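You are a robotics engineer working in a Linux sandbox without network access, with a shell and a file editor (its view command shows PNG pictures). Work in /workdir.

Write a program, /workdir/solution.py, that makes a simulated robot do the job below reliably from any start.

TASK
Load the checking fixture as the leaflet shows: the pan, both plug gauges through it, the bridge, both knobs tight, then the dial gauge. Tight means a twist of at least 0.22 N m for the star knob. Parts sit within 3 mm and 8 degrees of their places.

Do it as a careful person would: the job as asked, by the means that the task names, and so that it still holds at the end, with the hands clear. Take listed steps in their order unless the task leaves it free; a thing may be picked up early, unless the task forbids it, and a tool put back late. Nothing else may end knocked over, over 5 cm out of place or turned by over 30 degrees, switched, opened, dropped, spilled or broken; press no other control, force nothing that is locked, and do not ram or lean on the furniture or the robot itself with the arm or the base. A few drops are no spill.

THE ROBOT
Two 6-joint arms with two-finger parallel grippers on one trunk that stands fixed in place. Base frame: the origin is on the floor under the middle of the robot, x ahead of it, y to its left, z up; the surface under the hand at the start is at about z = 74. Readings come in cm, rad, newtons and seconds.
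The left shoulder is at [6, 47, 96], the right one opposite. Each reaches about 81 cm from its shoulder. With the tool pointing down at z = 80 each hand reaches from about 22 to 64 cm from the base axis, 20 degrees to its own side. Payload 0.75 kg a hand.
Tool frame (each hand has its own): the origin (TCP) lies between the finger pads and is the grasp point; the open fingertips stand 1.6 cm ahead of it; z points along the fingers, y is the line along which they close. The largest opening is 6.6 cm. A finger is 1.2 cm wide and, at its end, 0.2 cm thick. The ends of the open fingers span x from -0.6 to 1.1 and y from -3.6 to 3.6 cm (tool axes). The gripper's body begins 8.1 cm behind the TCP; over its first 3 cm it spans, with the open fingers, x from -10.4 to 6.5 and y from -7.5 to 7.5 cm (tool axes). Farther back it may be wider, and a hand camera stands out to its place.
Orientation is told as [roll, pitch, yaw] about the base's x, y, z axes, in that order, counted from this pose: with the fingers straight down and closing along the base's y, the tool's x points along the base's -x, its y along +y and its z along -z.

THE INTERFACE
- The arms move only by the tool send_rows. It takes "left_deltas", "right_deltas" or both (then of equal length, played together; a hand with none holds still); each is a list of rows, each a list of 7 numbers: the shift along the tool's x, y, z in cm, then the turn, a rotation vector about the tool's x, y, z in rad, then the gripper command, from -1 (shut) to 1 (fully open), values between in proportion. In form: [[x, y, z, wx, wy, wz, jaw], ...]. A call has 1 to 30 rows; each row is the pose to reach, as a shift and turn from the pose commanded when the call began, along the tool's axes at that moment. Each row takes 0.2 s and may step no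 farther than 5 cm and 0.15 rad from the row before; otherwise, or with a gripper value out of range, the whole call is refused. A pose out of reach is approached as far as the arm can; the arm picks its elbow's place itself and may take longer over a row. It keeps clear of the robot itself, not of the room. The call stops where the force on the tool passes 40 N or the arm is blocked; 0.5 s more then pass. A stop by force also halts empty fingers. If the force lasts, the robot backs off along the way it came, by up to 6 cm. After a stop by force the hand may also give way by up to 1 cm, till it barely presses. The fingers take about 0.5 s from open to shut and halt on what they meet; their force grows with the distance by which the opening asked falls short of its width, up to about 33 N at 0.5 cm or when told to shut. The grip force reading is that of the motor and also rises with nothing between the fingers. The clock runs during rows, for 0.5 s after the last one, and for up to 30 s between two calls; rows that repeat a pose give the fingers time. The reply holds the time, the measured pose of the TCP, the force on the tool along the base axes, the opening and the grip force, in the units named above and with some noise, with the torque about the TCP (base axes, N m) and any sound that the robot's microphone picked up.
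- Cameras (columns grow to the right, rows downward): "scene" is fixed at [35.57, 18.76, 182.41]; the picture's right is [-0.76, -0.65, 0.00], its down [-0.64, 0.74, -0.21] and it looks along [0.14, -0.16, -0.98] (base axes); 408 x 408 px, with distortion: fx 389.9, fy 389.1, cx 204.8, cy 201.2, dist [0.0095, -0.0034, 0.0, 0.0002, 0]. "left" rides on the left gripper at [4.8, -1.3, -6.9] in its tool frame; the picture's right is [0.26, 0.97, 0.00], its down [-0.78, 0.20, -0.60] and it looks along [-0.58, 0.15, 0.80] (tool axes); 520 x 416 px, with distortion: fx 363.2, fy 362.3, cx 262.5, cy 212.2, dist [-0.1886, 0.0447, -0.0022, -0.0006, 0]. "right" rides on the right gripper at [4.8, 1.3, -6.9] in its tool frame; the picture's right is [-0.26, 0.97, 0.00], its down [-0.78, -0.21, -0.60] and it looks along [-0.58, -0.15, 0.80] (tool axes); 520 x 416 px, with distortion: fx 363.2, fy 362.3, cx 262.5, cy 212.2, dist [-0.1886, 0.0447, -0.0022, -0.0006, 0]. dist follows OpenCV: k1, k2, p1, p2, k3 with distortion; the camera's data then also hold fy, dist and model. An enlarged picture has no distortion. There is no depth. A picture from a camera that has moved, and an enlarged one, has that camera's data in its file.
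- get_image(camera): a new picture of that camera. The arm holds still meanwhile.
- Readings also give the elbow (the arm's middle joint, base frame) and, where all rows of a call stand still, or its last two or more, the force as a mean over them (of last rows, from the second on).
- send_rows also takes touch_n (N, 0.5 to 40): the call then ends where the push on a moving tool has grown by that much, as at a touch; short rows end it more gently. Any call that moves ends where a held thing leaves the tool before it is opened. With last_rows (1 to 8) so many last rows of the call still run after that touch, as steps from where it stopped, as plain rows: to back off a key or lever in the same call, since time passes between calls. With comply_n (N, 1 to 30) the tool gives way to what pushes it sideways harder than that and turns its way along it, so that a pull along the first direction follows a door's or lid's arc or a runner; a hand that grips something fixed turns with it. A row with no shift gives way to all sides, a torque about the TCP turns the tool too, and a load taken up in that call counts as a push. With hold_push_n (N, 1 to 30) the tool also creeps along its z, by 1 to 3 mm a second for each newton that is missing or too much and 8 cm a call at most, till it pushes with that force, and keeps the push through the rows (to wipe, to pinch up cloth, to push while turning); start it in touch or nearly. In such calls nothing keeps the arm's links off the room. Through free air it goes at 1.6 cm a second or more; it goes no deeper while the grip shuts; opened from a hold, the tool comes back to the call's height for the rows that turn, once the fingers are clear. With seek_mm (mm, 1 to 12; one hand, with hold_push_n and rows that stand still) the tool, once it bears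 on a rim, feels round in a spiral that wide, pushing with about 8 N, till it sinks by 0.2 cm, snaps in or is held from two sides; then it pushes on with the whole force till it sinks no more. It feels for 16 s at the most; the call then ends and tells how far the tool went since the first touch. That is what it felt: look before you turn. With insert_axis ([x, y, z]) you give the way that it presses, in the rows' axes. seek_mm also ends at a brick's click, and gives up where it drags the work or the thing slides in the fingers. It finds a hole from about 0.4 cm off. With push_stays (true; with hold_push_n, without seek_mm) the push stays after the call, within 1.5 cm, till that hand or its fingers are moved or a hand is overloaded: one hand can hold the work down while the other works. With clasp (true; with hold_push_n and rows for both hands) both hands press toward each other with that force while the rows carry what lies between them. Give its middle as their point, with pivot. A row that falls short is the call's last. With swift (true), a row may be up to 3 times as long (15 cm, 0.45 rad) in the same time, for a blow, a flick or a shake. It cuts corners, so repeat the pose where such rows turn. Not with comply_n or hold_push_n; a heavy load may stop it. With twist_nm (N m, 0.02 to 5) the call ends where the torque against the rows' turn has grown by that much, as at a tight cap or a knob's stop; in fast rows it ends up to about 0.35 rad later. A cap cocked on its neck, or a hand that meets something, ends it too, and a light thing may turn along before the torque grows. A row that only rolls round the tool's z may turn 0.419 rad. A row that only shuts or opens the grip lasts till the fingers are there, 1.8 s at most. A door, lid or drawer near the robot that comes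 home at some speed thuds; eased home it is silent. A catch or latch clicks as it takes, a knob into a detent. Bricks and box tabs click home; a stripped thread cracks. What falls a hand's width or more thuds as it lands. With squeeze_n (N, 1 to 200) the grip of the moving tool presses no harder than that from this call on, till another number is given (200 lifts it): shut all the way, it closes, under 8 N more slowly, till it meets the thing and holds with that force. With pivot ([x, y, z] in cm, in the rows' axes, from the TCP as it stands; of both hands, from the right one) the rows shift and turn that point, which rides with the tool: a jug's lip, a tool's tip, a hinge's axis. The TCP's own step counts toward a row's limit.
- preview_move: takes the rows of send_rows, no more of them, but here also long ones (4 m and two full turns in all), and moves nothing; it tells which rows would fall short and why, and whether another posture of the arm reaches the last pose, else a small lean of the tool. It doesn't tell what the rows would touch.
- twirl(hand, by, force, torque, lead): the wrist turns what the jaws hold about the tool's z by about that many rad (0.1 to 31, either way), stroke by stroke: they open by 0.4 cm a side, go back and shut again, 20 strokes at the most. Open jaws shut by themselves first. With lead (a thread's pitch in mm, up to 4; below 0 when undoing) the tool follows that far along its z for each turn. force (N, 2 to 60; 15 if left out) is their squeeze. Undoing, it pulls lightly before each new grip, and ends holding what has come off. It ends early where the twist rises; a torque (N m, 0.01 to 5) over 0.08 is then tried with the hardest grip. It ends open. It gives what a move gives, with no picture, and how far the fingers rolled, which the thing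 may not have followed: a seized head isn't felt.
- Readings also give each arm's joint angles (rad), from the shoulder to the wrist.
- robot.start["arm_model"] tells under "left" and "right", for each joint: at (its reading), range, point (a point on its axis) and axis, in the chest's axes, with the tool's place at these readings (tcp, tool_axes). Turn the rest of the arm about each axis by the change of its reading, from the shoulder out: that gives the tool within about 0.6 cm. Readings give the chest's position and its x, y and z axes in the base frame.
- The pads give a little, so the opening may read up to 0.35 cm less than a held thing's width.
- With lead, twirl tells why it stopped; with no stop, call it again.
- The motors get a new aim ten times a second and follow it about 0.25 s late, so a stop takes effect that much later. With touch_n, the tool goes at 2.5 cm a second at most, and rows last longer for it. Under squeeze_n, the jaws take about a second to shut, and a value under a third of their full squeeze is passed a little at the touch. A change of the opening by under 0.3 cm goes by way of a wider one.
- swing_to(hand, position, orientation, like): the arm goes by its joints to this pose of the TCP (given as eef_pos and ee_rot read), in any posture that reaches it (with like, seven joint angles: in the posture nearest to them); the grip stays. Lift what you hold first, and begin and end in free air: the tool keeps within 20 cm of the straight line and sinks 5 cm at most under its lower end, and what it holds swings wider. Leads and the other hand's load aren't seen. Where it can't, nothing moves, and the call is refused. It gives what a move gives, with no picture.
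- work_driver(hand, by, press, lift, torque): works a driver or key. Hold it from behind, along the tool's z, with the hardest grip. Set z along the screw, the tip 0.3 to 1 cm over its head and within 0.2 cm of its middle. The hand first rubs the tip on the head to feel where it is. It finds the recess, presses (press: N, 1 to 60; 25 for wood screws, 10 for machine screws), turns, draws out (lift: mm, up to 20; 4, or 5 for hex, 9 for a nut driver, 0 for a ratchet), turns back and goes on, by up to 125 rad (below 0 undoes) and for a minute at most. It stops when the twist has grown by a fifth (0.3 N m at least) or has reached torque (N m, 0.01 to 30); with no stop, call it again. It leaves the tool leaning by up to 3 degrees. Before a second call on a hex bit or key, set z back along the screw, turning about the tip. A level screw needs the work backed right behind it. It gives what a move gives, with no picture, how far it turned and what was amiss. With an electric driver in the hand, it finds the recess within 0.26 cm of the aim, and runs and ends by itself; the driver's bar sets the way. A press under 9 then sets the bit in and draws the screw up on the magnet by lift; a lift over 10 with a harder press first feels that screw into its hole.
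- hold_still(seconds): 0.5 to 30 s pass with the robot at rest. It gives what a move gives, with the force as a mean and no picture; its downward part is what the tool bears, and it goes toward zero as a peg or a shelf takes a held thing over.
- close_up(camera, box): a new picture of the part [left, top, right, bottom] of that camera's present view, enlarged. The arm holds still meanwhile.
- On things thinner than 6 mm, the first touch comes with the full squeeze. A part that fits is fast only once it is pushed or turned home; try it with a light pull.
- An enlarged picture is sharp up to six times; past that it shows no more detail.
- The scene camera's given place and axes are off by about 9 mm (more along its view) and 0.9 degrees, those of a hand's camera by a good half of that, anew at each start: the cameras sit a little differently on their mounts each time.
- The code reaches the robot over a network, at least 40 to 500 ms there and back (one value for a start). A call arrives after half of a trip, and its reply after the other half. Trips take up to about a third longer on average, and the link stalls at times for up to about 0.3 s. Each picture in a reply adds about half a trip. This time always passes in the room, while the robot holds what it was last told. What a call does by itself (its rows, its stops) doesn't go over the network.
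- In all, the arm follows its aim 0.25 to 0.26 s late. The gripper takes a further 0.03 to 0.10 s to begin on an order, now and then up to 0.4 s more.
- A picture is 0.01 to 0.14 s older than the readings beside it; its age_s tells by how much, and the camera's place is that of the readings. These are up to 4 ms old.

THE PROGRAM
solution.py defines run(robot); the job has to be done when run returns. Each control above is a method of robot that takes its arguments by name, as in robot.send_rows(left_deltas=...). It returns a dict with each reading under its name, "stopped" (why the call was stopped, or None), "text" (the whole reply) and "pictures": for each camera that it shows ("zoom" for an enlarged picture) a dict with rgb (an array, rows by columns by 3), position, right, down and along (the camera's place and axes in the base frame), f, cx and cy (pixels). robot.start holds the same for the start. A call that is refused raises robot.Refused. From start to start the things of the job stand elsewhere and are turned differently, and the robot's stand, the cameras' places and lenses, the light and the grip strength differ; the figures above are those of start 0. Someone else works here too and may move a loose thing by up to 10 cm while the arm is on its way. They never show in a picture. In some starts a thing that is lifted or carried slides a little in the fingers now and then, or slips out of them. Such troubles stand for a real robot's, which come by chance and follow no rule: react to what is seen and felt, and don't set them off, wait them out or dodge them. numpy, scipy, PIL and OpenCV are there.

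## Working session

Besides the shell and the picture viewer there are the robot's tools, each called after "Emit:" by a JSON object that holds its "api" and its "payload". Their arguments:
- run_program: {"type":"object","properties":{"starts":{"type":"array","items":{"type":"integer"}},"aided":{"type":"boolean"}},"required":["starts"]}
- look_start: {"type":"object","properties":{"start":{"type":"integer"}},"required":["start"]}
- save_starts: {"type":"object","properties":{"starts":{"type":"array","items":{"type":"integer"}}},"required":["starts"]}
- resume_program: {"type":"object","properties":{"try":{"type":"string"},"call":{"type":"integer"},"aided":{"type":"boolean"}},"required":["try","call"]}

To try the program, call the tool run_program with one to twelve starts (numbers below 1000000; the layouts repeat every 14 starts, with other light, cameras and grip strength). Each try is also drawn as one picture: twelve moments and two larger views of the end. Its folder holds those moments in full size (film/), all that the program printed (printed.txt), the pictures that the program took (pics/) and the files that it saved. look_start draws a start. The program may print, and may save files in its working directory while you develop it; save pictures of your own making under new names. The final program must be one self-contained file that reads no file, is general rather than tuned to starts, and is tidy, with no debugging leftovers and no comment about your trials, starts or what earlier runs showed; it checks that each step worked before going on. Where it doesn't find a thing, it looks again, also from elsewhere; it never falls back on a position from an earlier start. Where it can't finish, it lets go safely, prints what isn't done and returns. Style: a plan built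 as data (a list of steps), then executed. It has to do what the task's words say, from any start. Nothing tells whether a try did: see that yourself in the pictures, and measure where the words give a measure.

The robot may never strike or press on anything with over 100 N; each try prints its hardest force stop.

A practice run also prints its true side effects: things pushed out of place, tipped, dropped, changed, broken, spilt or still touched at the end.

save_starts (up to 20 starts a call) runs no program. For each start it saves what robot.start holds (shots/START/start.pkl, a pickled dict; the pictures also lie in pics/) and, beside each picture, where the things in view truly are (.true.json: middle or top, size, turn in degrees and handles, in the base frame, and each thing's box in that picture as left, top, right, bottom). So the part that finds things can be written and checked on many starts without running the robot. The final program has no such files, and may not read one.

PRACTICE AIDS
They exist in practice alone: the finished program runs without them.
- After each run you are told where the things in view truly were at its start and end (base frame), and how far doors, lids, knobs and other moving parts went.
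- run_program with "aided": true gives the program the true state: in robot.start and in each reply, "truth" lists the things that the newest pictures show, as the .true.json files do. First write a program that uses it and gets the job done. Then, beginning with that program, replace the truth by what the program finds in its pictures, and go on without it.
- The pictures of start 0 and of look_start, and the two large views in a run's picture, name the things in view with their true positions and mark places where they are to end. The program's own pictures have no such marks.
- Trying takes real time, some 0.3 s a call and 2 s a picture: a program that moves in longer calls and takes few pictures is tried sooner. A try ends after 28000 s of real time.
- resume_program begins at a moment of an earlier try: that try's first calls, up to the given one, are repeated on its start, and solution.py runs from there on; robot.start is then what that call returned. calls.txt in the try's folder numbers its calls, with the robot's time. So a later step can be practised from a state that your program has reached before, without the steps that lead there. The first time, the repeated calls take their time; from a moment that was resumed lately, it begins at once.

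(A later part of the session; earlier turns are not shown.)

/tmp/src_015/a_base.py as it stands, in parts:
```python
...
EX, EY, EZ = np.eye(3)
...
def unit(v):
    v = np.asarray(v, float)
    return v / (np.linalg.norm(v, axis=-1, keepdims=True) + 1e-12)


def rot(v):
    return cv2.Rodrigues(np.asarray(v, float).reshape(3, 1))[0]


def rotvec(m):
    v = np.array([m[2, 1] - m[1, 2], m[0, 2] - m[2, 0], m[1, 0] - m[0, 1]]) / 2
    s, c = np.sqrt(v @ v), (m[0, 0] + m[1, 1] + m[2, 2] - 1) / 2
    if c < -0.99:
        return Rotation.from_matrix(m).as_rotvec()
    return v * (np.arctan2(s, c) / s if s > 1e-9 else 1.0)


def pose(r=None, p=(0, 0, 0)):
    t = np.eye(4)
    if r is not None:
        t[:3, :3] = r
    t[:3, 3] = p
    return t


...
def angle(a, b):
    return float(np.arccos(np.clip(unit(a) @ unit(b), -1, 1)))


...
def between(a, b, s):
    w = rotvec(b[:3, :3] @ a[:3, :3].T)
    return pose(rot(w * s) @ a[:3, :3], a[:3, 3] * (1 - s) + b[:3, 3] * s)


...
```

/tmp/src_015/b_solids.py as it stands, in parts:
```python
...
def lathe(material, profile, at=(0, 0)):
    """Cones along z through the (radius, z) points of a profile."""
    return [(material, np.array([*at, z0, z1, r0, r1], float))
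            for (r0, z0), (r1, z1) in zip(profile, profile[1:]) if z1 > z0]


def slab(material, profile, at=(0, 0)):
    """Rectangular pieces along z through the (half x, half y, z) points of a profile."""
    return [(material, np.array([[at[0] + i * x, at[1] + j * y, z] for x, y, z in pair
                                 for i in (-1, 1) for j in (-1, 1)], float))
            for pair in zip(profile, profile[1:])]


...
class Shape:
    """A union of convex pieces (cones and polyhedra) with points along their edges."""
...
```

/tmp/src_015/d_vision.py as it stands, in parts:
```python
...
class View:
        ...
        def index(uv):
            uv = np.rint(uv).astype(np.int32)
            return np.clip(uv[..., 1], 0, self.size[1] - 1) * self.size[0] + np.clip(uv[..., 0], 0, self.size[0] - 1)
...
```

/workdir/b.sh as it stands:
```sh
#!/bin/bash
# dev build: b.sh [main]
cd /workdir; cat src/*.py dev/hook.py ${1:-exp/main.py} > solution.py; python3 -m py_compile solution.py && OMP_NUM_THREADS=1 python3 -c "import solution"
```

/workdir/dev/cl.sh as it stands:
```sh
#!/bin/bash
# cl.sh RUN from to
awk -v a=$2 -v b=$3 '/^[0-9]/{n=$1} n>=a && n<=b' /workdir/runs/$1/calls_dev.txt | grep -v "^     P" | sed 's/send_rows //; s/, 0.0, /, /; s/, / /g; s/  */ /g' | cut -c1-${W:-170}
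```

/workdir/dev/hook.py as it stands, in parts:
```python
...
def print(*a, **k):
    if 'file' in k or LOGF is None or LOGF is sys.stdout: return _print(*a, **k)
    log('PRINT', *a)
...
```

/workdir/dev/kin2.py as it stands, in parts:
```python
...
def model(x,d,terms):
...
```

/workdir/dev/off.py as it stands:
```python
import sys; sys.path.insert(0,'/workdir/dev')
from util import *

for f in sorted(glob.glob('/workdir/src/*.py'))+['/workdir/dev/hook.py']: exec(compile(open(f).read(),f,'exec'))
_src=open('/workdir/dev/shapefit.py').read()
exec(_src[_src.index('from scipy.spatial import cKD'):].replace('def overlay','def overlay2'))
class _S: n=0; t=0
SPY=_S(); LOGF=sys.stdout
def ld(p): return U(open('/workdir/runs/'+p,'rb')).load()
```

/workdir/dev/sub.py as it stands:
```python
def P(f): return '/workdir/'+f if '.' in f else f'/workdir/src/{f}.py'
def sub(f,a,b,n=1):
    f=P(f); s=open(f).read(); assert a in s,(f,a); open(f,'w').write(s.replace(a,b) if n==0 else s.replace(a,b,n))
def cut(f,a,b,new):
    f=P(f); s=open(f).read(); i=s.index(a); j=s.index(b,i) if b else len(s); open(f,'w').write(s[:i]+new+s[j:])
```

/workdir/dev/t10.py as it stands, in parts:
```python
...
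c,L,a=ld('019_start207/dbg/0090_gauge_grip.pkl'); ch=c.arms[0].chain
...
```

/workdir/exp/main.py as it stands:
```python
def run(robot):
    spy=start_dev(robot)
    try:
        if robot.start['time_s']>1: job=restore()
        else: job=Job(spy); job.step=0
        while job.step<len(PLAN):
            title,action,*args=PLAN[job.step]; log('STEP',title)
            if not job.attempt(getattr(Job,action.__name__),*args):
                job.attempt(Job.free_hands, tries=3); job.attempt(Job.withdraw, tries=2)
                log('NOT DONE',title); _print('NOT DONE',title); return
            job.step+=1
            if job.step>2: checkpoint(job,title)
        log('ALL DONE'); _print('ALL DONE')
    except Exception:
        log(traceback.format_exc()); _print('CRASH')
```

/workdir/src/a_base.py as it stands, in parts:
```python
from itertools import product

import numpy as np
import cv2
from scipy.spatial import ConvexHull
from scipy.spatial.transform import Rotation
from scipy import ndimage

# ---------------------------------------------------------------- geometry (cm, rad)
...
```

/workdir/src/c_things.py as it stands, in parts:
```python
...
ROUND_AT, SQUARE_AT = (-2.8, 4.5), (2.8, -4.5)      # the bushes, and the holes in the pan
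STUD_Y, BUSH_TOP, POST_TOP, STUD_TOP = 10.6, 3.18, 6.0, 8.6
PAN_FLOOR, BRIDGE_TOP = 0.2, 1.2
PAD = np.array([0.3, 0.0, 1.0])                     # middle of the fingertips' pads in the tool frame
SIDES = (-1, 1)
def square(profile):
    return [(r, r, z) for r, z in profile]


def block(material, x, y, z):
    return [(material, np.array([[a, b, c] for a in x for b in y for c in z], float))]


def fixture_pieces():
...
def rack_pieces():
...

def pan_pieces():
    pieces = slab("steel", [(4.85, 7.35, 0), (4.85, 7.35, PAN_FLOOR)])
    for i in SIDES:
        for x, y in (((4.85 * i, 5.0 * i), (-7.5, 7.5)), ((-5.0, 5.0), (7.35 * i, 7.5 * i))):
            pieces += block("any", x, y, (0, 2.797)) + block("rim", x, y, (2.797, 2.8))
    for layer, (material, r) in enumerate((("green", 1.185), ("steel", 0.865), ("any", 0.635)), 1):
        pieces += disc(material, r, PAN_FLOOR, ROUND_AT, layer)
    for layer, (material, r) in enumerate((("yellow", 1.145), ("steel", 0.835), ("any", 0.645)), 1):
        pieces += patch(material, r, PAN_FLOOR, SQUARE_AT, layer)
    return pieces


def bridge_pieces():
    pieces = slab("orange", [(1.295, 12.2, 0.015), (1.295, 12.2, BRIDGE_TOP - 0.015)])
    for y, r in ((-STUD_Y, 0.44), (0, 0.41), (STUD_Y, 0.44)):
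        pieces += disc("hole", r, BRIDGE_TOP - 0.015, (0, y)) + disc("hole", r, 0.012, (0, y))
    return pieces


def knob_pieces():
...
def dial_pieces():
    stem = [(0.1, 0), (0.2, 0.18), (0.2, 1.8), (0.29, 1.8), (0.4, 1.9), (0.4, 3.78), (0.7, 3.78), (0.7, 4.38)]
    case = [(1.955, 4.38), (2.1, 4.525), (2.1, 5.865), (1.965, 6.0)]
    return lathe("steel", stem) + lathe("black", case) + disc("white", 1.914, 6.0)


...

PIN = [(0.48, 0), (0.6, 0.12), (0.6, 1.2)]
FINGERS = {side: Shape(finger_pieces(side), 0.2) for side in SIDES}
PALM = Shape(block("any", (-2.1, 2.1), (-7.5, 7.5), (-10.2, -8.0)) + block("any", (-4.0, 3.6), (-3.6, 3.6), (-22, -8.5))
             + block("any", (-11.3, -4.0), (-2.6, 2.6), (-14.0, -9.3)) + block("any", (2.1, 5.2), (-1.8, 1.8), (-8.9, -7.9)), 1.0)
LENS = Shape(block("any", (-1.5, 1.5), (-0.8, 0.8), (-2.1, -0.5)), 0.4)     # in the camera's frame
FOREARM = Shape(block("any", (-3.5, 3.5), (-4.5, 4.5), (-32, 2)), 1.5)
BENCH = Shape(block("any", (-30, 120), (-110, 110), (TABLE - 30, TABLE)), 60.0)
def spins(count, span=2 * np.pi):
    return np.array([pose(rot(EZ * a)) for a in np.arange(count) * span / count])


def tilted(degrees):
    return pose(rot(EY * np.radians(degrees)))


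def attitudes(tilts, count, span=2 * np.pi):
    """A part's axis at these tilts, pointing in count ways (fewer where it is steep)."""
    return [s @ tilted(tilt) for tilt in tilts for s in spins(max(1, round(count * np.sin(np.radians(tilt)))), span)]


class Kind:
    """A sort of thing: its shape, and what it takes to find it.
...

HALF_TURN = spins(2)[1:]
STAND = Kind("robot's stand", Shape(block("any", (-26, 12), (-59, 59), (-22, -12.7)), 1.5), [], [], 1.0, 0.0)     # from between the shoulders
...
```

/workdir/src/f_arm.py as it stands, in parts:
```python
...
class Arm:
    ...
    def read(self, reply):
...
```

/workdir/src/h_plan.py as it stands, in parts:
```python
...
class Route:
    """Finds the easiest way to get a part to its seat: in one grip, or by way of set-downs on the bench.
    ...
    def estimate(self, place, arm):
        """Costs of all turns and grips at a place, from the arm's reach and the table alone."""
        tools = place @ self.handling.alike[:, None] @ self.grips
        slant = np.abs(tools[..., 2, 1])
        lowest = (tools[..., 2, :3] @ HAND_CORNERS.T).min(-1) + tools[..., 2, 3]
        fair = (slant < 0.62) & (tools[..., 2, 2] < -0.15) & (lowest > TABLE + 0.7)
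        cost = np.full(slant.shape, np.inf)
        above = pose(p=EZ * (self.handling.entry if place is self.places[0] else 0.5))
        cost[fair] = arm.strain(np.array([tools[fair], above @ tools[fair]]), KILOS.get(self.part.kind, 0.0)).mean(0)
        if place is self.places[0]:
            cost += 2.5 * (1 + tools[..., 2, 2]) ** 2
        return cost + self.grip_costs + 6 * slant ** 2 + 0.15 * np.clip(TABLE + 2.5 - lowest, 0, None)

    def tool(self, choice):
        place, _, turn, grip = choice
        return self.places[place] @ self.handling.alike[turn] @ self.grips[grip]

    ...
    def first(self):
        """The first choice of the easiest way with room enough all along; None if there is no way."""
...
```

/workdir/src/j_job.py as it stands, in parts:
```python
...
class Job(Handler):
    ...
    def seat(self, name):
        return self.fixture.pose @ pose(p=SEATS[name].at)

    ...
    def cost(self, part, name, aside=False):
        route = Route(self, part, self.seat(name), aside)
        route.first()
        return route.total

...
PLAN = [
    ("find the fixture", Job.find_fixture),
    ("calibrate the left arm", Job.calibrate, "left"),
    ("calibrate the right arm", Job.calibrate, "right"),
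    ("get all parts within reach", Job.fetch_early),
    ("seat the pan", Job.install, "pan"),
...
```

View /workdir/runs/028_start217/film.png

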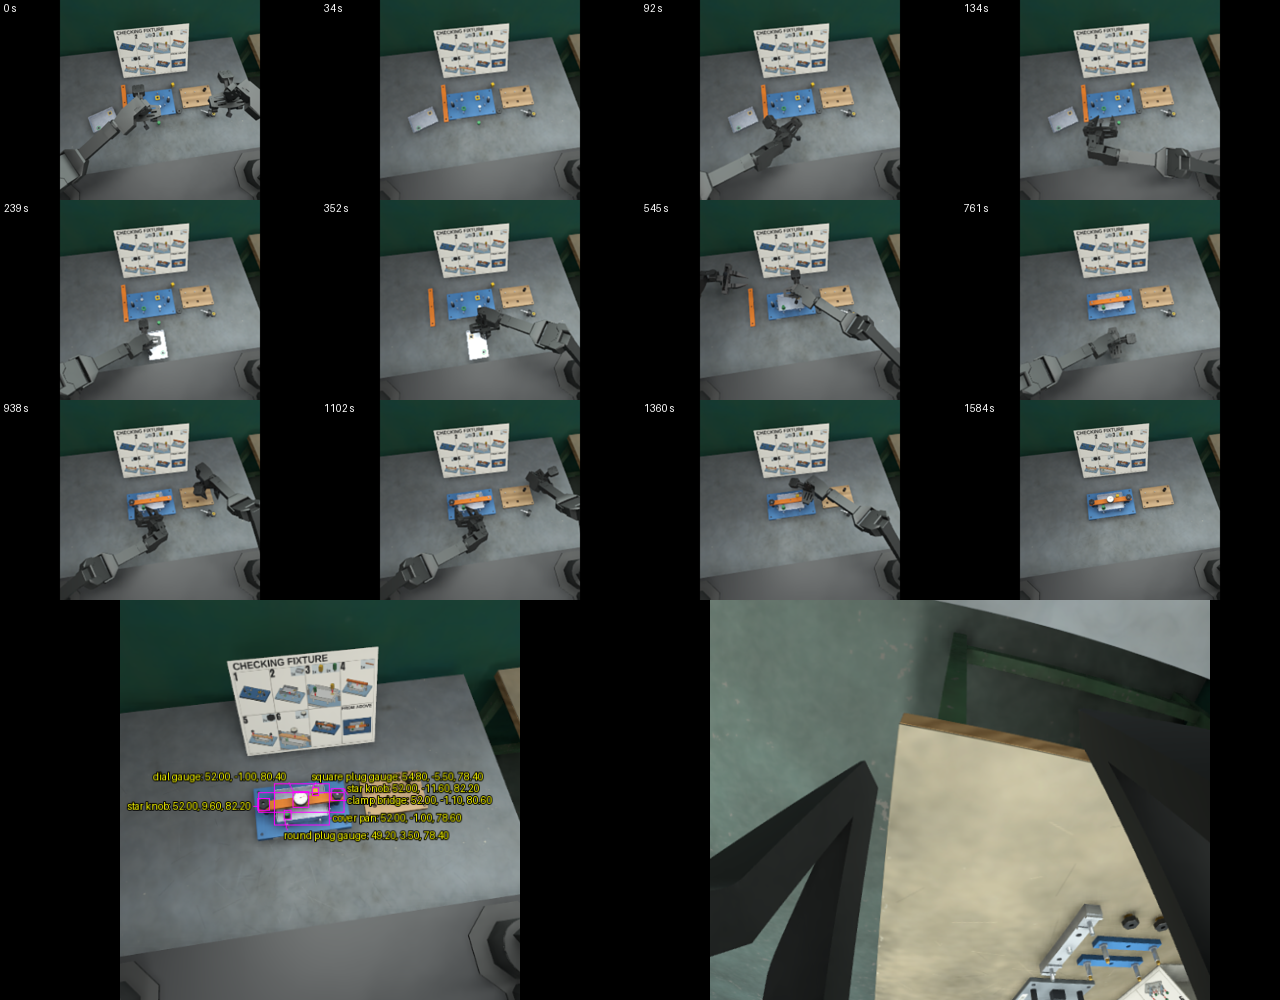

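```bash
cd /workdir && awk -F'[[ ]' '$2>=515 && $2<=640' runs/028_start217/log.txt | cut -c1-230; echo; awk -F'[[ ]' '$2>=70 && $2<=120' runs/028_start225/log.txt | cut -c1-200
```

```text
[518 909s] turned (0.0, True)  300:4 299:6 299:3 299:5 299:3 299:9 215:11
[525 920s] way_left left knob -0.003445320558998377 reckoned -2.886579864025407e-15
[526 922s] CHECKPOINT run the left knob down
[526 922s] STEP put the right knob on its stud
[526 922s] route star k 4.9 r@s143(40,-39) lean49 a120 o1.8 c1.7 > r@85(55,-52) lean35 a120 o1.8 c0.6 > r@85(54,-53) lean55 a30 o1.8 c0.6 > r@0(52,-13) lean30 a30 o1.8 c0.3
[532 938s] inspect right star k [ 39.89 -37.88  74.93] tilt 178.8 moved [ 0.01  0.01 -0.1 ] low -0.09 score 0.42
[532 938s] route star k 5.1 r@s62(40,-39) lean33 a140 o1.8 c1.6 > r@86(55,-52) lean55 a140 o1.8 c1.0 > r@86(55,-53) lean55 a30 o1.8 c0.5 > r@0(52,-13) lean30 a30 o1.8 c0.3
[540 965s] settle 1 [-0.42  0.58  1.1 ]
[545 970s] gauge S star k [ 39.88 -37.96  79.52] tilt 178.0 score 0.59 change [-0.21  0.32 -0.58]mm [ 4.72 -2.46 -2.85]deg
[545 970s] picked star knob width 3.28 of 3.3
[545 970s] route star k 3.5 r@104(55,-53) lean60 a145 o1.8 c0.8 > r@104(55,-51) lean45 a40 o1.8 c0.5 > r@0(51,-12) lean40 a40 o1.8 c0.5
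[550 982s] gauge S star k [ 54.75 -51.97  78.54] tilt 86.5 score 0.61 change [-0.17 -0.03 -0.25]mm [-0.49  2.14 -0.08]deg
[550 982s] route star k 5.0 r@122(55,-51) lean50 a147 o1.8 c0.4 > r@122(55,-53) lean57 a40 o1.8 c0.9 > r@0(51,-12) lean40 a40 o1.8 c0.5
[555 996s] gauge S star k [ 54.76 -51.84  78.24] tilt 98.3 score 0.59 change [-0.16 -0.07  0.49]mm [-0.34  0.71 -0.53]deg
[555 996s] route star k 5.0 r@116(55,-53) lean51 a148 o1.8 c0.1 > r@116(55,-51) lean47 a50 o1.8 c0.8 > r@0(51,-12) lean50 a50 o1.8 c0.9
[560 1009s] gauge S star k [ 55.03 -52.02  78.86] tilt 96.3 score 0.62 change [ 0.27  0.09 -0.35]mm [ 0.14 -0.53  0.52]deg
[560 1009s] route star k 5.0 r@122(55,-51) lean50 a147 o1.8 c0.4 > r@122(55,-53) lean57 a40 o1.8 c0.9 > r@0(51,-12) lean40 a40 o1.8 c0.5
[565 1022s] gauge S star k [ 54.98 -51.84  78.83] tilt 97.6 score 0.56 change [-0.02 -0.07  0.24]mm [-0.23  0.53 -0.06]deg
[565 1022s] route star k 5.0 r@116(55,-53) lean51 a148 o1.8 c0.1 > r@116(55,-51) lean47 a50 o1.8 c0.8 > r@0(51,-12) lean50 a50 o1.8 c0.9
[570 1036s] gauge S star k [ 54.95 -51.99  78.71] tilt 96.5 score 0.64 change [ 0.21  0.08 -0.22]mm [ 0.13 -0.27  0.1 ]deg
[570 1036s] route star k 5.0 r@122(55,-51) lean51 a148 o1.8 c0.5 > r@122(55,-53) lean57 a40 o1.8 c0.9 > r@0(51,-12) lean40 a40 o1.8 c0.5
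[575 1049s] gauge S star k [ 54.97 -51.88  78.86] tilt 97.3 score 0.56 change [-0.04 -0.09  0.28]mm [-0.13  0.43 -0.17]deg
[575 1049s] PRINT Trying again: the star knob doesn't stay put in the hand
[576 1051s] route star k 5.0 r@116(55,-53) lean51 a148 o1.8 c0.1 > r@116(55,-51) lean47 a50 o1.8 c0.8 > r@0(51,-12) lean50 a50 o1.8 c0.9
[581 1063s] gauge S star k [ 54.87 -52.12  78.67] tilt 96.4 score 0.63 change [ 0.24  0.09 -0.32]mm [ 0.14 -0.39  0.31]deg
[581 1063s] route star k 5.0 r@122(55,-51) lean51 a148 o1.8 c0.5 > r@122(55,-53) lean57 a40 o1.8 c0.9 > r@0(51,-12) lean40 a40 o1.8 c0.5
[586 1076s] gauge S star k [ 54.97 -51.98  78.85] tilt 97.4 score 0.57 change [-0.05 -0.08  0.35]mm [-0.12  0.56 -0.32]deg
[586 1076s] route star k 5.0 r@116(55,-53) lean52 a148 o1.8 c0.1 > r@116(55,-51) lean47 a50 o1.8 c0.8 > r@0(51,-12) lean50 a50 o1.8 c0.9
[591 1090s] gauge S star k [ 55.03 -52.08  78.81] tilt 96.4 score 0.61 change [ 0.25  0.09 -0.33]mm [ 0.18 -0.4   0.45]deg
[591 1090s] route star k 5.0 r@122(55,-51) lean51 a148 o1.8 c0.5 > r@122(55,-53) lean57 a40 o1.8 c0.9 > r@0(51,-12) lean40 a40 o1.8 c0.5
[596 1103s] gauge S star k [ 55.04 -51.88  78.86] tilt 97.5 score 0.56 change [-0.05 -0.1   0.32]mm [-0.2   0.53 -0.33]deg
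[596 1103s] route star k 5.0 r@116(55,-53) lean52 a148 o1.8 c0.1 > r@116(55,-51) lean47 a50 o1.8 c0.8 > r@0(51,-12) lean50 a50 o1.8 c0.9
[601 1116s] gauge S star k [ 54.82 -51.94  78.66] tilt 96.0 score 0.63 change [ 0.17  0.05 -0.17]mm [ 0.29 -0.42  0.42]deg
[601 1116s] route star k 5.0 r@122(55,-51) lean51 a148 o1.8 c0.5 > r@122(55,-53) lean57 a40 o1.8 c0.9 > r@0(51,-12) lean40 a40 o1.8 c0.5
[606 1129s] gauge S star k [ 54.96 -51.86  78.79] tilt 97.5 score 0.55 change [ 0.02 -0.06  0.16]mm [-0.34  0.54 -0.23]deg
[606 1129s] PRINT Trying again: the star knob doesn't stay put in the hand
[607 1131s] route star k 5.0 r@116(55,-53) lean52 a149 o1.8 c0.1 > r@116(55,-51) lean47 a50 o1.8 c0.8 > r@0(51,-12) lean50 a50 o1.8 c0.9
[612 1143s] gauge S star k [ 54.87 -51.99  78.66] tilt 96.6 score 0.64 change [ 0.25  0.09 -0.39]mm [ 0.15 -0.43  0.42]deg
[612 1143s] route star k 5.0 r@116(55,-53) lean51 a148 o1.8 c0.1 > r@116(55,-51) lean47 a50 o1.8 c0.8 > r@0(51,-12) lean50 a50 o1.8 c0.9
[614 1147s] trim 1 calls; miss [-0.85 -0.69 -0.69] [-0.2   0.25 -0.07] above 0.70
[620 1153s] press 6 calls; above -0.02 off [ 0.07 -0.02 -0.24] [ 0.33 -0.24  0.05] F [-3.3, 0.9, 5.6]
[623 1158s] route star k 1.7 r@s0(55,-51) lean47 a50 o1.8 c0.8 > r@0(51,-12) lean50 a50 o1.8 c0.9
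[629 1171s] fail inspect star k [ 55.96 -53.71  74.73] tilt 50.8 0.09322126139126805
[629 1171s] PRINT Trying again: the star knob isn't where it was
[631 1171s] find star knob star k [ 55.95 -54.3   75.  ] tilt 0.7
[631 1171s] route star k 0.0 r@s0(56,-54) lean9 a10 o1.8 c0.0 > r@0(52,-12) lean10 a10 o1.8 c0.0
[637 1185s] inspect right star k [ 56.01 -54.37  74.92] tilt 0.3 moved [ 0.05 -0.07 -0.08] low -0.08 score 0.61
[637 1185s] route star k 0.0 r@s0(56,-54) lean10 a10 o1.8 c0.0 > r@0(52,-12) lean10 a10 o1.8 c0.0

[70 161s] CHECKPOINT get all parts within reach
[70 161s] STEP seat the pan
[70 161s] route pan 3.1 l@s0(47,24) lean0 a0 o1.8 c0.0 > l@9(29,-1) lean0 a0 o1.8 c0.0 > r@9(30,-11) lean32 a32 o1.8 c0.6 > r@0(47,-3) lean32 a32 o1.8 c1.2
[76 172s] inspect left pan [45.77 19.53 75.4 ] tilt 0.0 moved [ 0.16 -0.02 -0.  ] low -0.00 score 0.57
[76 172s] route pan 3.1 l@s0(48,24) lean0 a0 o1.8 c0.0 > l@9(29,-1) lean0 a0 o1.8 c0.0 > r@9(30,-11) lean32 a32 o1.8 c0.6 > r@0(47,-3) lean32 a32 o1.8 c1.2
[83 187s] settle 1 [0.49 0.24 1.27]
[86 192s]   ! send_rows stopped in row 1 (left hand): the held thing left the tool; the commanded pose is now the measured one []
[86 192s] PRINT Trying again: the pan has slipped out
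[89 193s] find pan pan [45.84 20.36 75.4 ] tilt 0.0
[89 193s] route pan 3.1 l@s0(48,25) lean0 a0 o1.8 c0.0 > l@9(29,-1) lean0 a0 o1.8 c0.0 > r@9(30,-11) lean32 a32 o1.8 c0.6 > r@0(47,-3) lean32 a32 o1.8 c1.2
[97 207s] inspect left pan [46.03 20.37 75.4 ] tilt 0.0 moved [ 0.19  0.02 -0.  ] low -0.00 score 0.50
[97 207s] route pan 3.1 l@s0(48,25) lean0 a0 o1.8 c0.0 > l@9(29,-1) lean0 a0 o1.8 c0.0 > r@9(30,-11) lean32 a32 o1.8 c0.6 > r@0(47,-3) lean32 a32 o1.8 c1.2
[105 222s] settle 1 [0.14 0.13 0.6 ]
[110 227s] gauge S pan [45.73 20.42 79.24] tilt 0.2 score 0.63 change [ 0.82 -0.48  0.41]mm [-0.5   0.11  0.26]deg
[110 227s] picked pan width 0.15 of 0.2
[110 227s] route pan 3.1 l@13(29,-1) lean1 a1 o1.8 c0.0 > r@13(30,-11) lean32 a32 o1.8 c0.6 > r@0(47,-3) lean32 a32 o1.8 c1.2
[114 234s] gauge S pan [28.76 -6.1  79.63] tilt 0.3 score 0.65 change [ 0.6  -0.58 -3.26]mm [ 0.25  0.41 -0.12]deg
[114 234s] route pan 3.5 l@13(30,-1) lean1 a1 o1.8 c0.4 > r@13(30,-11) lean32 a32 o1.8 c0.6 > r@0(47,-3) lean32 a32 o1.8 c1.2
[116 240s] trim 1 calls; miss [-0.45  0.86 -0.2 ] [ 0.05 -0.18 -0.07] above 0.95
```

```bash
cd /workdir && awk -F'[[ ]' '$2>=115 && $2<=260' runs/028_start228/log.txt | cut -c1-200; W=150 dev/cl.sh 028_start225 80 87
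```

```text
[115 270s] fail check_unmoved pan [43.79 24.52 75.4 ] tilt 0.0 0.027514471645896568
[115 270s] PRINT Trying again: the pan has moved
[124 270s] find pan NONE
[132 299s] find pan pan [40.29 32.99 75.4 ] tilt 0.0
[132 299s] route pan 2.9 l@s0(44,29) lean32 a32 o1.8 c0.8 > l@0(47,2) lean32 a32 o1.8 c2.1
[138 323s] inspect left pan [40.31 32.91 75.4 ] tilt 0.0 moved [ 0.03 -0.08 -0.  ] low -0.00 score 0.59
[138 323s] route pan 2.9 l@s0(44,29) lean32 a32 o1.8 c0.8 > l@0(47,2) lean32 a32 o1.8 c2.1
[146 339s] settle 1 [-0.08  0.46  0.2 ]
[149 344s]   ! send_rows stopped in row 1 (left hand): the held thing left the tool; the commanded pose is now the measured one []
[149 344s] PRINT Trying again: the pan has slipped out
[161 345s] find pan NONE
[171 383s] find pan pan [40.66 32.69 75.4 ] tilt 0.0
[171 383s] route pan 2.9 l@s0(44,28) lean32 a32 o1.8 c0.8 > l@0(47,2) lean32 a32 o1.8 c2.1
[177 410s] inspect left pan [40.69 32.64 75.4 ] tilt 0.0 moved [ 0.03 -0.05 -0.  ] low -0.00 score 0.57
[177 410s] route pan 2.9 l@s0(44,28) lean32 a32 o1.8 c0.8 > l@0(47,2) lean32 a32 o1.8 c2.1
[185 426s] settle 2 [ 0.47 -0.77  1.55]
[190 431s] gauge S pan [40.6  32.57 79.52] tilt 1.1 score 0.49 change [-0.07 -0.3   0.37]mm [-0.46 -0.09 -0.44]deg
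[190 431s] picked pan width 0.16 of 0.2
[190 431s] route pan 1.2 l@0(47,2) lean32 a32 o1.8 c1.2
[191 436s]   ! send_rows stopped in row 9 (left hand): the held thing left the tool; the commanded pose is now the measured one []
[191 436s] PRINT Trying again: the left arm was stopped on its way
[205 437s] find pan NONE
[211 481s] find pan pan [44.84 29.64 75.4 ] tilt 0.0
[211 481s] route pan 3.0 l@s0(48,25) lean32 a32 o1.8 c0.9 > l@0(47,2) lean32 a32 o1.8 c2.1
[217 502s] inspect left pan [44.86 29.6  75.4 ] tilt 0.0 moved [ 0.02 -0.04 -0.  ] low -0.00 score 0.59
[217 502s] route pan 3.0 l@s0(48,25) lean32 a32 o1.8 c0.9 > l@0(47,2) lean32 a32 o1.8 c2.1
[227 521s] settle 4 [-0.16  0.64  0.79]
[232 527s] gauge S pan [44.56 29.63 79.33] tilt 0.9 score 0.54 change [-0.1  -0.32  0.36]mm [-0.56 -0.12 -0.41]deg
[232 527s] picked pan width 0.16 of 0.2
[232 527s] route pan 1.3 l@0(47,2) lean32 a32 o1.8 c1.3
[240 550s] gauge W pan [51.58 -0.83 83.05] tilt 3.4 score 0.45 change [ 1.16 -0.03  7.17]mm [-0.22 -2.89  0.01]deg
[240 550s] route pan 0.7 l@0(47,3) lean35 a35 o1.8 c0.7
[246 560s] gauge W pan [51.85 -0.64 80.97] tilt 0.1 score 0.51 change [-0.   -0.1  -0.17]mm [ 0.14  0.52 -0.13]deg
[247 564s] trim 1 calls; miss [-0.77  0.29 -0.43] [-0.24  0.19  0.06] above 1.06
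81 183.8 left n9 p[47.28 25.37 77.09] F[-3.5 1.7 2.8] T[0.07 0.2 0.04] w2.04 g0.0 q[0.504 0.67 1.578 -0.066 0.901 0.223]
 moved [ 0. 3.03 0. -0.66 -2.59 0.17] miss [-0.04 0.15 0.07 -0.41 -0. 0.21] lag [-0.05 0.21 0.42 0.04 0.17 -0.03]
82 186.0 left n7 p[47.31 25.22 76.41] F[-3.8 2.5 4.2] T[0.13 0.13 0.02] w2.04 g0.0 q[0.504 0.684 1.576 -0.059 0.883 0.22]
 moved [ 0. 0.79 0. 0.5 -1.03 -0.3 ] miss [-0.01 0.06 -0.06 -0.09 0.02 0.14] lag [-0.06 0.25 0.34 0.03 0.19 0.07]
83 187.2 left n2 p[47.34 25.22 76.46] F[-4.6 2.6 -1.1] T[-0.09 -0.13 0.0] w2.04 g0.0 q[0.504 0.684 1.574 -0.059 0.887 0.22]
 moved [0. 0. 0. 0. 0. 0.] miss [-0.01 0.01 -0.14 -0.01 0.22 -0. ] lag [-0.06 1.39 0.21 -0.08 0.28 0.02]
84 188.6 left n2 p[47.38 25.21 76.47] F[1.4 0.4 0.2] T[0.14 0.31 0.03] w0.15 g24.2 q[0.504 0.684 1.573 -0.059 0.887 0.22]
85 191.1 left n8 p[47.39 25.15 80.82] F[1.8 -1.8 -4.4] T[-0.08 -0.2 -0.02] w0.0 g17.5 q[0.506 0.592 1.573 -0.056 0.965 0.218]
 moved [ 0. -5.51 0. 0.06 4.74 -0.06] miss [ 0.07 0.19 0. 0.11 -0.25 -0.04] lag [ 0.01 2.68 0.26 -0.09 -0.13 -0.03]
86 192.0 left n2 p[47.41 25.14 80.84] F[1.4 -2.4 0.7] T[0.05 0.17 0.03] w0.0 g17.2 q[0.504 0.592 1.573 -0.056 0.965 0.218]
 moved [0. 0. 0. 0. 0. 0.] miss [-0.02 -0.02 -0.02 0.02 -0.02 -0.01] lag [-0.01 1.44 0.26 -0.04 0.14 0.01]
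87 193.3 left n2 p[47.41 25.14 80.83] F[1.5 -1.0 0.0] T[0.05 0.19 -0.01] w0.0 g17.3 q[0.504 0.592 1.573 -0.056 0.965 0.218]
 moved [0. 0. 0. 0. 0. 0.] miss [-0. 0.01 0. 0. -0. 0. ] lag [-0.01 1.45 0.26 -0.04 0.13 0.01]
```

```bash
cd /workdir && cat > /tmp/e.py <<'E'
from sub import *
sub('h_plan','''            cost += 2.5 * (1 + tools[..., 2, 2]) ** 2
''','''            cost += 2.5 * (1 + tools[..., 2, 2]) ** 2
        if arm.held is self.part:       # a place that the hand has already gone to is kept to
            cost[:, -1] += 0.5 * np.abs((tools[:, -1] - arm.tool.pose)[:, :2] / [1, 1, 1, 8]).max((1, 2)).clip(0.15, 1)
''')
E
PYTHONPATH=dev python3 /tmp/e.py; cat src/*.py > /tmp/final.py; python3 -m pyflakes /tmp/final.py 2>&1 | head; python3 - <<'E'
import ast,re,collections
src=open('/tmp/final.py').read()
t=ast.parse(src)
names=set()
for n in ast.walk(t):
    if isinstance(n,(ast.FunctionDef,ast.ClassDef)): names.add(n.name)
    if isinstance(n,ast.Name) and isinstance(n.ctx,ast.Store): names.add(n.id)
    if isinstance(n,ast.Attribute) and isinstance(n.ctx,ast.Store): names.add(n.attr)
    if isinstance(n,ast.arg): names.add(n.arg)
loads=collections.Counter([n.id for n in ast.walk(t) if isinstance(n,ast.Name) and isinstance(n.ctx,ast.Load)]+[n.attr for n in ast.walk(t) if isinstance(n,ast.Attribute) and isinstance(n.ctx,ast.Load)])
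print([n for n in names if not loads[n]])
for f in ast.walk(t):
    if isinstance(f,ast.FunctionDef):
        st={n.id for n in ast.walk(f) if isinstance(n,ast.Name) and isinstance(n.ctx,ast.Store)}|{a.arg for a in f.args.args}
        ld={n.id for n in ast.walk(f) if isinstance(n,ast.Name) and isinstance(n.ctx,ast.Load)}
        u=st-ld-{'_'}
        if u: print(f.name,u)
print(collections.Counter(min(len(l)//10*10,200) for l in src.split('\n') if len(l)>=120))
E
cat > dev/t16.py <<'E'
from off import *
for n in ('0550','0555','0560','0565','0570','0575'):
    c,_,_=ld(f'028_start217/dbg/{n}_gauge_grip.pkl'); p=c.arms[1].held
    Route(c,p,c.seat('right knob')).first()
E
cd dev; OMP_NUM_THREADS=1 python3 t16.py
```

```text
python3.13: No module named pyflakes
['low', 'high', 'between', 'angle', '_']
viewpoints {'self'}
reach_of {'self'}
room {'self'}
rise {'self'}
press_down {'self'}
Counter({120: 40, 130: 13, 140: 7, 150: 3, 180: 2})
[0 0s] route star k 3.6 r@104(55,-53) lean60 a145 o1.8 c0.9 > r@104(55,-51) lean45 a40 o1.8 c0.5 > r@0(51,-12) lean40 a40 o1.8 c0.5
[0 0s] route star k 5.1 r@122(55,-51) lean50 a147 o1.8 c0.5 > r@122(55,-53) lean57 a40 o1.8 c0.9 > r@0(51,-12) lean40 a40 o1.8 c0.5
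[0 0s] route star k 5.1 r@116(55,-53) lean51 a148 o1.8 c0.2 > r@116(55,-51) lean47 a50 o1.8 c0.8 > r@0(51,-12) lean50 a50 o1.8 c0.9
[0 0s] route star k 5.1 r@122(55,-51) lean50 a147 o1.8 c0.5 > r@122(55,-53) lean57 a40 o1.8 c0.9 > r@0(51,-12) lean40 a40 o1.8 c0.5
[0 0s] route star k 5.1 r@116(55,-53) lean51 a148 o1.8 c0.2 > r@116(55,-51) lean47 a50 o1.8 c0.8 > r@0(51,-12) lean50 a50 o1.8 c0.9
[0 0s] route star k 5.1 r@122(55,-51) lean51 a148 o1.8 c0.5 > r@122(55,-53) lean57 a40 o1.8 c0.9 > r@0(51,-12) lean40 a40 o1.8 c0.5
```

```bash
cd /workdir && cat > dev/t16.py <<'E'
from off import *
ns=('0550','0555','0560','0565','0570','0575')
for n,m in zip(ns,ns[1:]):
    c,_,_=ld(f'028_start217/dbg/{n}_gauge_grip.pkl'); p=c.arms[1].held
    p.local=ld(f'028_start217/dbg/{m}_gauge_grip.pkl')[0].arms[1].held.local
    Route(c,p,c.seat('right knob')).first()
E
cd dev; OMP_NUM_THREADS=1 python3 t16.py; cd ..; grep -n -w -E "between|angle|low|high" src/*.py dev/hook.py | grep -v '"""' | cut -c1-140; awk 'length>130{print FILENAME":"FNR": "length}' src/*.py
```

```text
[0 0s] route star k 5.1 r@116(55,-53) lean51 a147 o1.8 c0.2 > r@116(55,-51) lean47 a50 o1.8 c0.8 > r@0(51,-12) lean50 a50 o1.8 c0.9
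[0 0s] route star k 5.1 r@122(55,-51) lean51 a148 o1.8 c0.6 > r@122(55,-53) lean57 a40 o1.8 c0.9 > r@0(51,-12) lean40 a40 o1.8 c0.5
[0 0s] route star k 5.1 r@116(55,-53) lean51 a147 o1.8 c0.2 > r@116(55,-51) lean47 a50 o1.8 c0.8 > r@0(51,-12) lean50 a50 o1.8 c0.9
[0 0s] route star k 5.1 r@122(55,-51) lean51 a148 o1.8 c0.6 > r@122(55,-53) lean57 a40 o1.8 c0.9 > r@0(51,-12) lean40 a40 o1.8 c0.5
[0 0s] route star k 5.1 r@116(55,-53) lean51 a148 o1.8 c0.2 > r@116(55,-51) lean47 a50 o1.8 c0.8 > r@0(51,-12) lean50 a50 o1.8 c0.9
src/a_base.py:64:def angle(a, b):
src/a_base.py:81:def between(a, b, s):
src/a_base.py:95:        self.low, self.high = np.array(model["range"], float)[self.JOINTS].T
src/c_things.py:127:STAND = Kind("robot's stand", Shape(block("any", (-26, 12), (-59, 59), (-22, -12.7)), 1.5), [], [], 1.0, 0.0)     # from
src/f_arm.py:4:OPEN, EMPTY = 6.6, 0.07     # the jaws' widest opening, and the least that they read with something between them
src/h_plan.py:42:    setting it down between grips. entry is how far above its seat it meets its guides, and lever how much a turn
src/j_job.py:22:TIPS = np.array([0.0, 0.0, 1.0])    # where a knob's grip sits between the fingers while they turn it
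dev/hook.py:113:    log('inspect', arm.name, desc(part), 'moved', part.middle - b, f'low {part.lowest - TABLE:.2f} score {agreement(views, p
src/c_things.py:127: 142
src/c_things.py:130: 141
src/c_things.py:132: 181
src/c_things.py:135: 143
src/c_things.py:137: 148
src/c_things.py:138: 155
src/c_things.py:139: 185
src/c_things.py:140: 142
src/f_arm.py:94: 150
src/g_cell.py:18: 135
src/g_cell.py:53: 134
src/g_cell.py:68: 144
src/g_cell.py:90: 143
src/g_cell.py:236: 137
src/h_plan.py:25: 135
src/h_plan.py:61: 135
src/h_plan.py:74: 132
src/h_plan.py:153: 151
src/h_plan.py:160: 134
src/i_work.py:160: 134
src/i_work.py:183: 134
src/i_work.py:268: 134
src/i_work.py:329: 138
```

```bash
cd /workdir && cp -r src /tmp/src_028 && cat dev/sub.py && cat > /tmp/e.py <<'E'
from sub import *
sub('a_base','from itertools import product\n\nimport numpy as np\nimport cv2\nfrom scipy.spatial import ConvexHull\nfrom scipy.spatial.transform import Rotation\nfrom scipy import ndimage\n',
'''"""Loads the checking fixture: the pan, both plug gauges, the bridge, both knobs tight, then the dial gauge.

Every thing has a solid model whose edges are fitted to the cameras' pictures. The fixture is found first and serves
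to calibrate both arms. Each part is then looked at closely, picked up (and set down for another grip where it lies
the wrong way), measured in the fingers, lowered into its seat and seen to sit there. PLAN, at the end, lists the steps.
"""
from itertools import product

import cv2
import numpy as np
from scipy import ndimage
from scipy.spatial import ConvexHull
from scipy.spatial.transform import Rotation
''')
sub('a_base','''def angle(a, b):
    return float(np.arccos(np.clip(unit(a) @ unit(b), -1, 1)))


''','')
sub('a_base','''def between(a, b, s):
    w = rotvec(b[:3, :3] @ a[:3, :3].T)
    return pose(rot(w * s) @ a[:3, :3], a[:3, 3] * (1 - s) + b[:3, 3] * s)


''','')
sub('a_base','''        self.low, self.high = np.array(model["range"], float)[self.JOINTS].T
''','')
s=open('/workdir/src/c_things.py').read()
i=s.index('HALF_TURN = spins(2)[1:]')
s=s[:i]+'''def on_end(count, span):
    """A part upright and upside down, turned in count ways."""
    return [s @ tilted(tilt) for tilt in (0, 180) for s in spins(count, span)]


HALF_TURN = spins(2)[1:]
STAND = Kind("robot's stand", Shape(stand_pieces(), 1.5), cues=[], tries=[], grain=1.0, leeway=0.0)
FIXTURE = Kind("fixture", Shape(fixture_pieces(), 0.3), cues=[("blue", (0, 0, 2), 7.0)],
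               tries=spins(60), grain=1.5, leeway=4.0, flat=True, mixups=HALF_TURN)
RACK = Kind("rack", Shape(rack_pieces(), 0.3), cues=[("wood", (0, 0, 1.6), 5.0)],
            tries=spins(48), grain=1.8, leeway=4.0, flat=True, mixups=HALF_TURN)
LEAFLET = Kind("leaflet", Shape(leaflet_pieces(), 0.6), cues=[("print", (7.6, 0, 13.3), 12.0)],
               tries=pose(rot(-EZ * 0.5)) @ spins(12, 1.09), grain=1.0, leeway=16.0, flat=True)
PAN = Kind("pan", Shape(pan_pieces(), 0.25),
           cues=[("odd", (0, 0, 1.4), 6.0), ("green", (*ROUND_AT, 0.2), 1.0), ("yellow", (*SQUARE_AT, 0.2), 1.0)],
           tries=spins(48), grain=2.0, leeway=3.5, flat=True, mixups=HALF_TURN)
BRIDGE = Kind("bridge", Shape(bridge_pieces(), 0.2), cues=[("orange", (0, 0, 0.6), 7.0)],
              tries=spins(45, np.pi), grain=2.5, leeway=4.0, flat=True, mixups=[pose(p=i * STUD_Y * EY) for i in SIDES])
ROUND_PLUG = Kind("round plug gauge", Shape(round_plug_pieces(), 0.2), cues=[("green", (0, 0, 2.8), 0.8)],
                  tries=attitudes((0, 45, 90, 135, 180), 16), grain=7.0, leeway=0.9)
SQUARE_PLUG = Kind("square plug gauge", Shape(square_plug_pieces(), 0.2), cues=[("yellow", (0, 0, 2.8), 0.8)],
                   tries=attitudes((45, 90, 135), 16) + on_end(5, np.pi / 2), grain=7.0, leeway=0.9)
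KNOB = Kind("star knob", Shape(knob_pieces(), 0.2), cues=[("odd", (0, 0, 1.4), 1.0)],
            tries=attitudes((45, 90, 135), 12) + on_end(3, np.pi / 3), grain=7.0, leeway=1.5)
DIAL = Kind("dial gauge", Shape(dial_pieces(), 0.2), cues=[("odd", (0, 0, 5.0), 1.0)],
            tries=attitudes((0, 22, 45, 67, 90, 120, 150, 180), 20), grain=5.5, leeway=2.4)
KILOS = {PAN: 0.4, BRIDGE: 0.2, DIAL: 0.15}        # of the parts whose weight matters
'''
open('/workdir/src/c_things.py','w').write(s)
sub('c_things','''PIN = [(0.48, 0), (0.6, 0.12), (0.6, 1.2)]
''','')
sub('c_things','''PAD = np.array([0.3, 0.0, 1.0])  ''','''PIN = [(0.48, 0), (0.6, 0.12), (0.6, 1.2)]          # profile of a plug gauge's pin
PAD = np.array([0.3, 0.0, 1.0])  ''')
sub('c_things','''def pan_pieces():''','''def leaflet_pieces():
    return [("white", np.array([[x, 21.1 * i, z] for x, z in ((0, 0), (15.3, 26.6), (20.5, 0)) for i in SIDES]))]


def stand_pieces():
    """The stand that the arms are mounted on, counted from midway between the shoulders."""
    return block("any", (-26, 12), (-59, 59), (-22, -12.7))


def pan_pieces():''')
sub('c_things','''def bridge_pieces():''','''def round_plug_pieces():
    return lathe("steel", PIN) + lathe("green", [(0.83, 1.2), (0.892, 1.27), (0.892, 4.3), (0.8, 4.4)])


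def square_plug_pieces():
    return slab("steel", square(PIN)) + slab("yellow", square([(0.824, 1.2), (0.824, 4.33), (0.76, 4.4)]))


def bridge_pieces():''')
sub('c_things','''PALM = Shape(block("any", (-2.1, 2.1), (-7.5, 7.5), (-10.2, -8.0)) + block("any", (-4.0, 3.6), (-3.6, 3.6), (-22, -8.5))
             + block("any", (-11.3, -4.0), (-2.6, 2.6), (-14.0, -9.3)) + block("any", (2.1, 5.2), (-1.8, 1.8), (-8.9, -7.9)), 1.0)''',
'''PALM = Shape(block("any", (-2.1, 2.1), (-7.5, 7.5), (-10.2, -8.0))
             + block("any", (-4.0, 3.6), (-3.6, 3.6), (-22, -8.5))
             + block("any", (-11.3, -4.0), (-2.6, 2.6), (-14.0, -9.3))
             + block("any", (2.1, 5.2), (-1.8, 1.8), (-8.9, -7.9)), 1.0)''')
E
PYTHONPATH=dev python3 /tmp/e.py; ./b.sh; awk 'length>120{print FILENAME":"FNR":"$0}' src/*.py
```

```text
def P(f): return '/workdir/'+f if '.' in f else f'/workdir/src/{f}.py'
def sub(f,a,b,n=1):
    f=P(f); s=open(f).read(); assert a in s,(f,a); open(f,'w').write(s.replace(a,b) if n==0 else s.replace(a,b,n))
def cut(f,a,b,new):
    f=P(f); s=open(f).read(); i=s.index(a); j=s.index(b,i) if b else len(s); open(f,'w').write(s[:i]+new+s[j:])
src/b_solids.py:173:            for solid, pts in ((shape, apply(relative, mover.shape.points)), (mover.shape, apply(inv(relative), shape.points))):
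src/e_find.py:6:LEANS = [np.eye(4)] + [pose(rot(turn * side)) for turn in (0.25 * EX, 0.45 * EY) for side in SIDES]    # of a propped flat part
src/e_find.py:110:    """Fits a view's camera, and within a leeway the fixture's place: their agreement, the fixture and the camera's pose."""
src/e_find.py:153:    blocked |= (rays[..., 2] > -0.2) | (x < 15) | (x > (140 if cue == "print" else 85)) | (np.abs(y - middle) > BENCH_HALF - 4)
src/f_arm.py:29:    DOUBT = np.array([3, 3, 0.1, 1e-3, 1e-3, 0.03, 0.007, 0.009, 0.009, 0.044, 0.044, 0.044, 0.7, 0.7, 0.7, 0.008, 0.008, 0.008])
src/f_arm.py:46:        return (pose(rot(errors[3:6]), errors[:3]), errors[6:12], self.given_mount @ pose(rot(errors[15:]), errors[12:15]))
src/f_arm.py:53:        miss = np.concatenate([(told[:3, 3] - tool[:3, 3]) / 0.012, rotvec(told[:3, :3] @ tool[:3, :3].T) / 0.001, np.zeros(6)])
src/f_arm.py:94:        kg_cm = (2.2 + kg) * chain.upper * np.sin(q[..., 1] + chain.crank) + (1.35 + kg) * chain.fore * np.sin(slope) + (6.7 + kg * chain.hand) * hand
src/f_arm.py:103:                + 0.4 * np.clip((q[..., 1] - 1.15) / 0.045, 0, 1) ** 2 + 0.4 * np.clip((0.8 - q[..., 4]) / 0.5, 0, 1) ** 2
src/f_arm.py:151:        for kg, at, count in ((0.8, points[1:3].mean(0), 2), (0.9, points[2:4].mean(0), 3), (0.9, apply(tool, -12.5 * EZ), 6)):
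src/f_arm.py:201:            steps = np.maximum(steps, -np.diff(path[:, 1]) * self.burden(path[:-1], KILOS.get(self.held.kind, 0.0)) / 0.0035)
src/g_cell.py:18:        self.lenses = {name: {k: v for k, v in p.items() if k != "rgb"} | {"size": np.array(p["rgb"].shape[1::-1]), "tint": tint_of(p)}
src/g_cell.py:53:            uv = p[:2] / depth * (1 + lens["dist"][0] * spread + lens["dist"][1] * spread ** 2) * lens["f"] + [lens["cx"], lens["cy"]]
src/g_cell.py:56:        picture = self.robot.close_up(camera=name, box=[int(n) for n in (*corner, *(corner + size))])["pictures"]["zoom"]
src/g_cell.py:58:        return View(picture["rgb"], picture["f"], (picture["cx"] - 0.5, picture["cy"] - 0.5), camera, lens["tint"], arms)
src/g_cell.py:63:            fit([(view, body) for body in (self.fixture, *others)], self.things, {view.camera: CAMERA_DOUBT}, (10, 5, 3))
src/g_cell.py:68:        far, slope, turn, roll = np.meshgrid(distances, np.radians(slopes), np.arange(18) * np.pi / 9, np.arange(12) * np.pi / 6, indexing="ij")
src/g_cell.py:80:        cost += 0.12 * np.abs(postures - arm.q).max(-1) + 0.12 * np.abs(postures - (arm.q if toward is None else toward)).max(-1)
src/g_cell.py:90:            if self.room(arm, postures[i], self.obstacles()) < 2.5 or self.room(arm, postures[i], self.reach_of(self.other(arm)), room) < room:
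src/g_cell.py:159:                score -= 0.1 * sum(k is kind and np.linalg.norm(spot - thing.middle) < 3 for k, spot in self.false_leads)
src/g_cell.py:236:                told = fit([(view.shrunk(by), f) for f in fingers], self.things, {arm.camera: (0.5, 0.5, 0.5, 0.01, 0.01, 0.01)}, (6, 4))
src/h_plan.py:25:    holds = [((4.9 * i, y, 1.5), EX, abs(y) * 0.15) for i in SIDES for y in (-2, 0, 2)] + [((0, 7.4 * i, 1.5), EY, 0.7) for i in SIDES]
src/h_plan.py:58:    ROUND_PLUG: Handling(spins(36), plug_grips(EY, 1.78, 0.0), rests(0, spins(1), 0.3) + rests(90, spins(12), 0.5), 1.2, 0.3),
src/h_plan.py:61:    KNOB: Handling(spins(36), knob_grips(), rests(0, spins(1), 0.0) + rests(85, spins(12), 0.5) + rests(97, spins(12), 2.0), 0.7, 0.3),
src/h_plan.py:74:    SLOPPY = np.random.default_rng(0).uniform((-0.25, -0.25, 0.1, -0.12, -0.12, -0.3), (0.25, 0.25, 0.4, 0.12, 0.12, 0.3), (150, 6))
src/h_plan.py:99:        """Poses for setting the part down on free patches of the bench, with their costs: for both arms, and for each."""
src/h_plan.py:108:        spots = np.stack(np.meshgrid(np.arange(27.0, 62, 2), middle + np.arange(-50.0, 51, 2), [TABLE + 0.5]), -1).reshape(-1, 3)
src/h_plan.py:148:        itself = [Body(self.part.shape, shifted(self.places[min(place, self.source)], -EZ * h)) for h in (0.0, 1.0, 2.0)]
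src/h_plan.py:149:        bulk = room_between(arm.bulk(tool) + arm.limbs(arm.joints(tool.local)), [*self.walls, Body(BENCH), itself[0]], 2.0)
src/h_plan.py:153:            room = min(room_between(fingers, self.walls, 0.8), room_between(fingers, itself, 0.8), 8 * (min(f.lowest for f in fingers) - TABLE - 0.08))
src/h_plan.py:160:        self.costs[choice] += 0.3 * (2.0 - bulk) + 4.0 * (0.8 - best) ** 2 + failures ** 2 if best > 0.05 and failures < 3 else np.inf
src/i_work.py:4:SWINGS = [0 * EY] + [side * turn for turn in (0.08 * EX, 0.3 * EY, 0.6 * EY, EY) for side in SIDES]    # of a part in the fingers
src/i_work.py:29:            if self.go_and_see(arm, part, 0.6 * size + np.array([18, 24]), (40, 55, 70, 85), [v.eye for v in views], toward):
src/i_work.py:112:            return snags + 0.4 * (way[2] == 1) + 0.2 * way[2] - 0.1 * min(arm.strain(lifts(way) @ arm.tool.pose).max(), 20)
src/i_work.py:160:            spiral = 0.05 * np.sqrt(max(stalls - 2, 0)) * np.array([np.cos(1.2 * stalls), np.sin(1.2 * stalls), np.sin(0.8 * stalls)])
src/i_work.py:183:            return self.other(arm) if self.go_and_see(self.other(arm), arm.held, (30, 38, 46), (18, 30, 45), eyes, room=8.0) else None
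src/i_work.py:190:        Returns the part's pose at that place, whether that is its seat, how far the jaws may open there, and who watches."""
src/i_work.py:268:            return Body(part.shape, shifted(turned(part.pose, -EZ * rate * offset, part.middle), way * rate * spread ** 2 + 0.3 * EZ))
src/i_work.py:272:            free = np.min([b.shape.distance(apply(inv(b.pose), points + EZ * up)) - up / 2 for b in walls for up in (0, 9)], 0)
src/i_work.py:286:        """Which line of tool poses is the easiest of those that begin clear of a part and keep the hand off all else."""
src/i_work.py:290:            if all(room_between(hand, walls + [part, Body(BENCH)] * (k == 0), 0.15) >= 0.15 for k, hand in enumerate(hands)):
src/i_work.py:301:        for (way, _, length), arm in product(self.slides(part, part.pose @ spins(36), [0], [part.shape.centre]), self.arms):
src/i_work.py:319:        hands = np.array([s @ grip_at(0 * EZ, EY, lean) @ pose(p=PAD - tips) for s in spins(24) for lean in range(-56, 57, 8)])
src/i_work.py:329:            steps = np.array([[pose(p=touch + way * s) for s in np.linspace(-run_up, min(length, 10) - 0.4, 6)] for run_up in (1.2, 2.2)])
src/i_work.py:330:            line = self.free_line(arm, (steps @ hands[:, None, None]).reshape(-1, 6, 4, 4), hands[:, 2, 2].repeat(2), 0.0, part)
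src/j_job.py:102:        """Searches the bench for a part. One that isn't there may have fallen into its seat, and is looked for there next."""
src/j_job.py:125:        """The longest turn that a hand can give a knob: the arm, its tool's poses on the way, and the turn's axis in the tool."""
src/j_job.py:133:                runs, count = ndimage.label(np.isfinite(strain[1:] + strain[:-1]) & (np.abs(np.diff(q, axis=0)).max(1) < 0.5))
src/j_job.py:241:        """After a trouble: a part that has left the fingers has to be found anew, first of all in a seat right below."""
```

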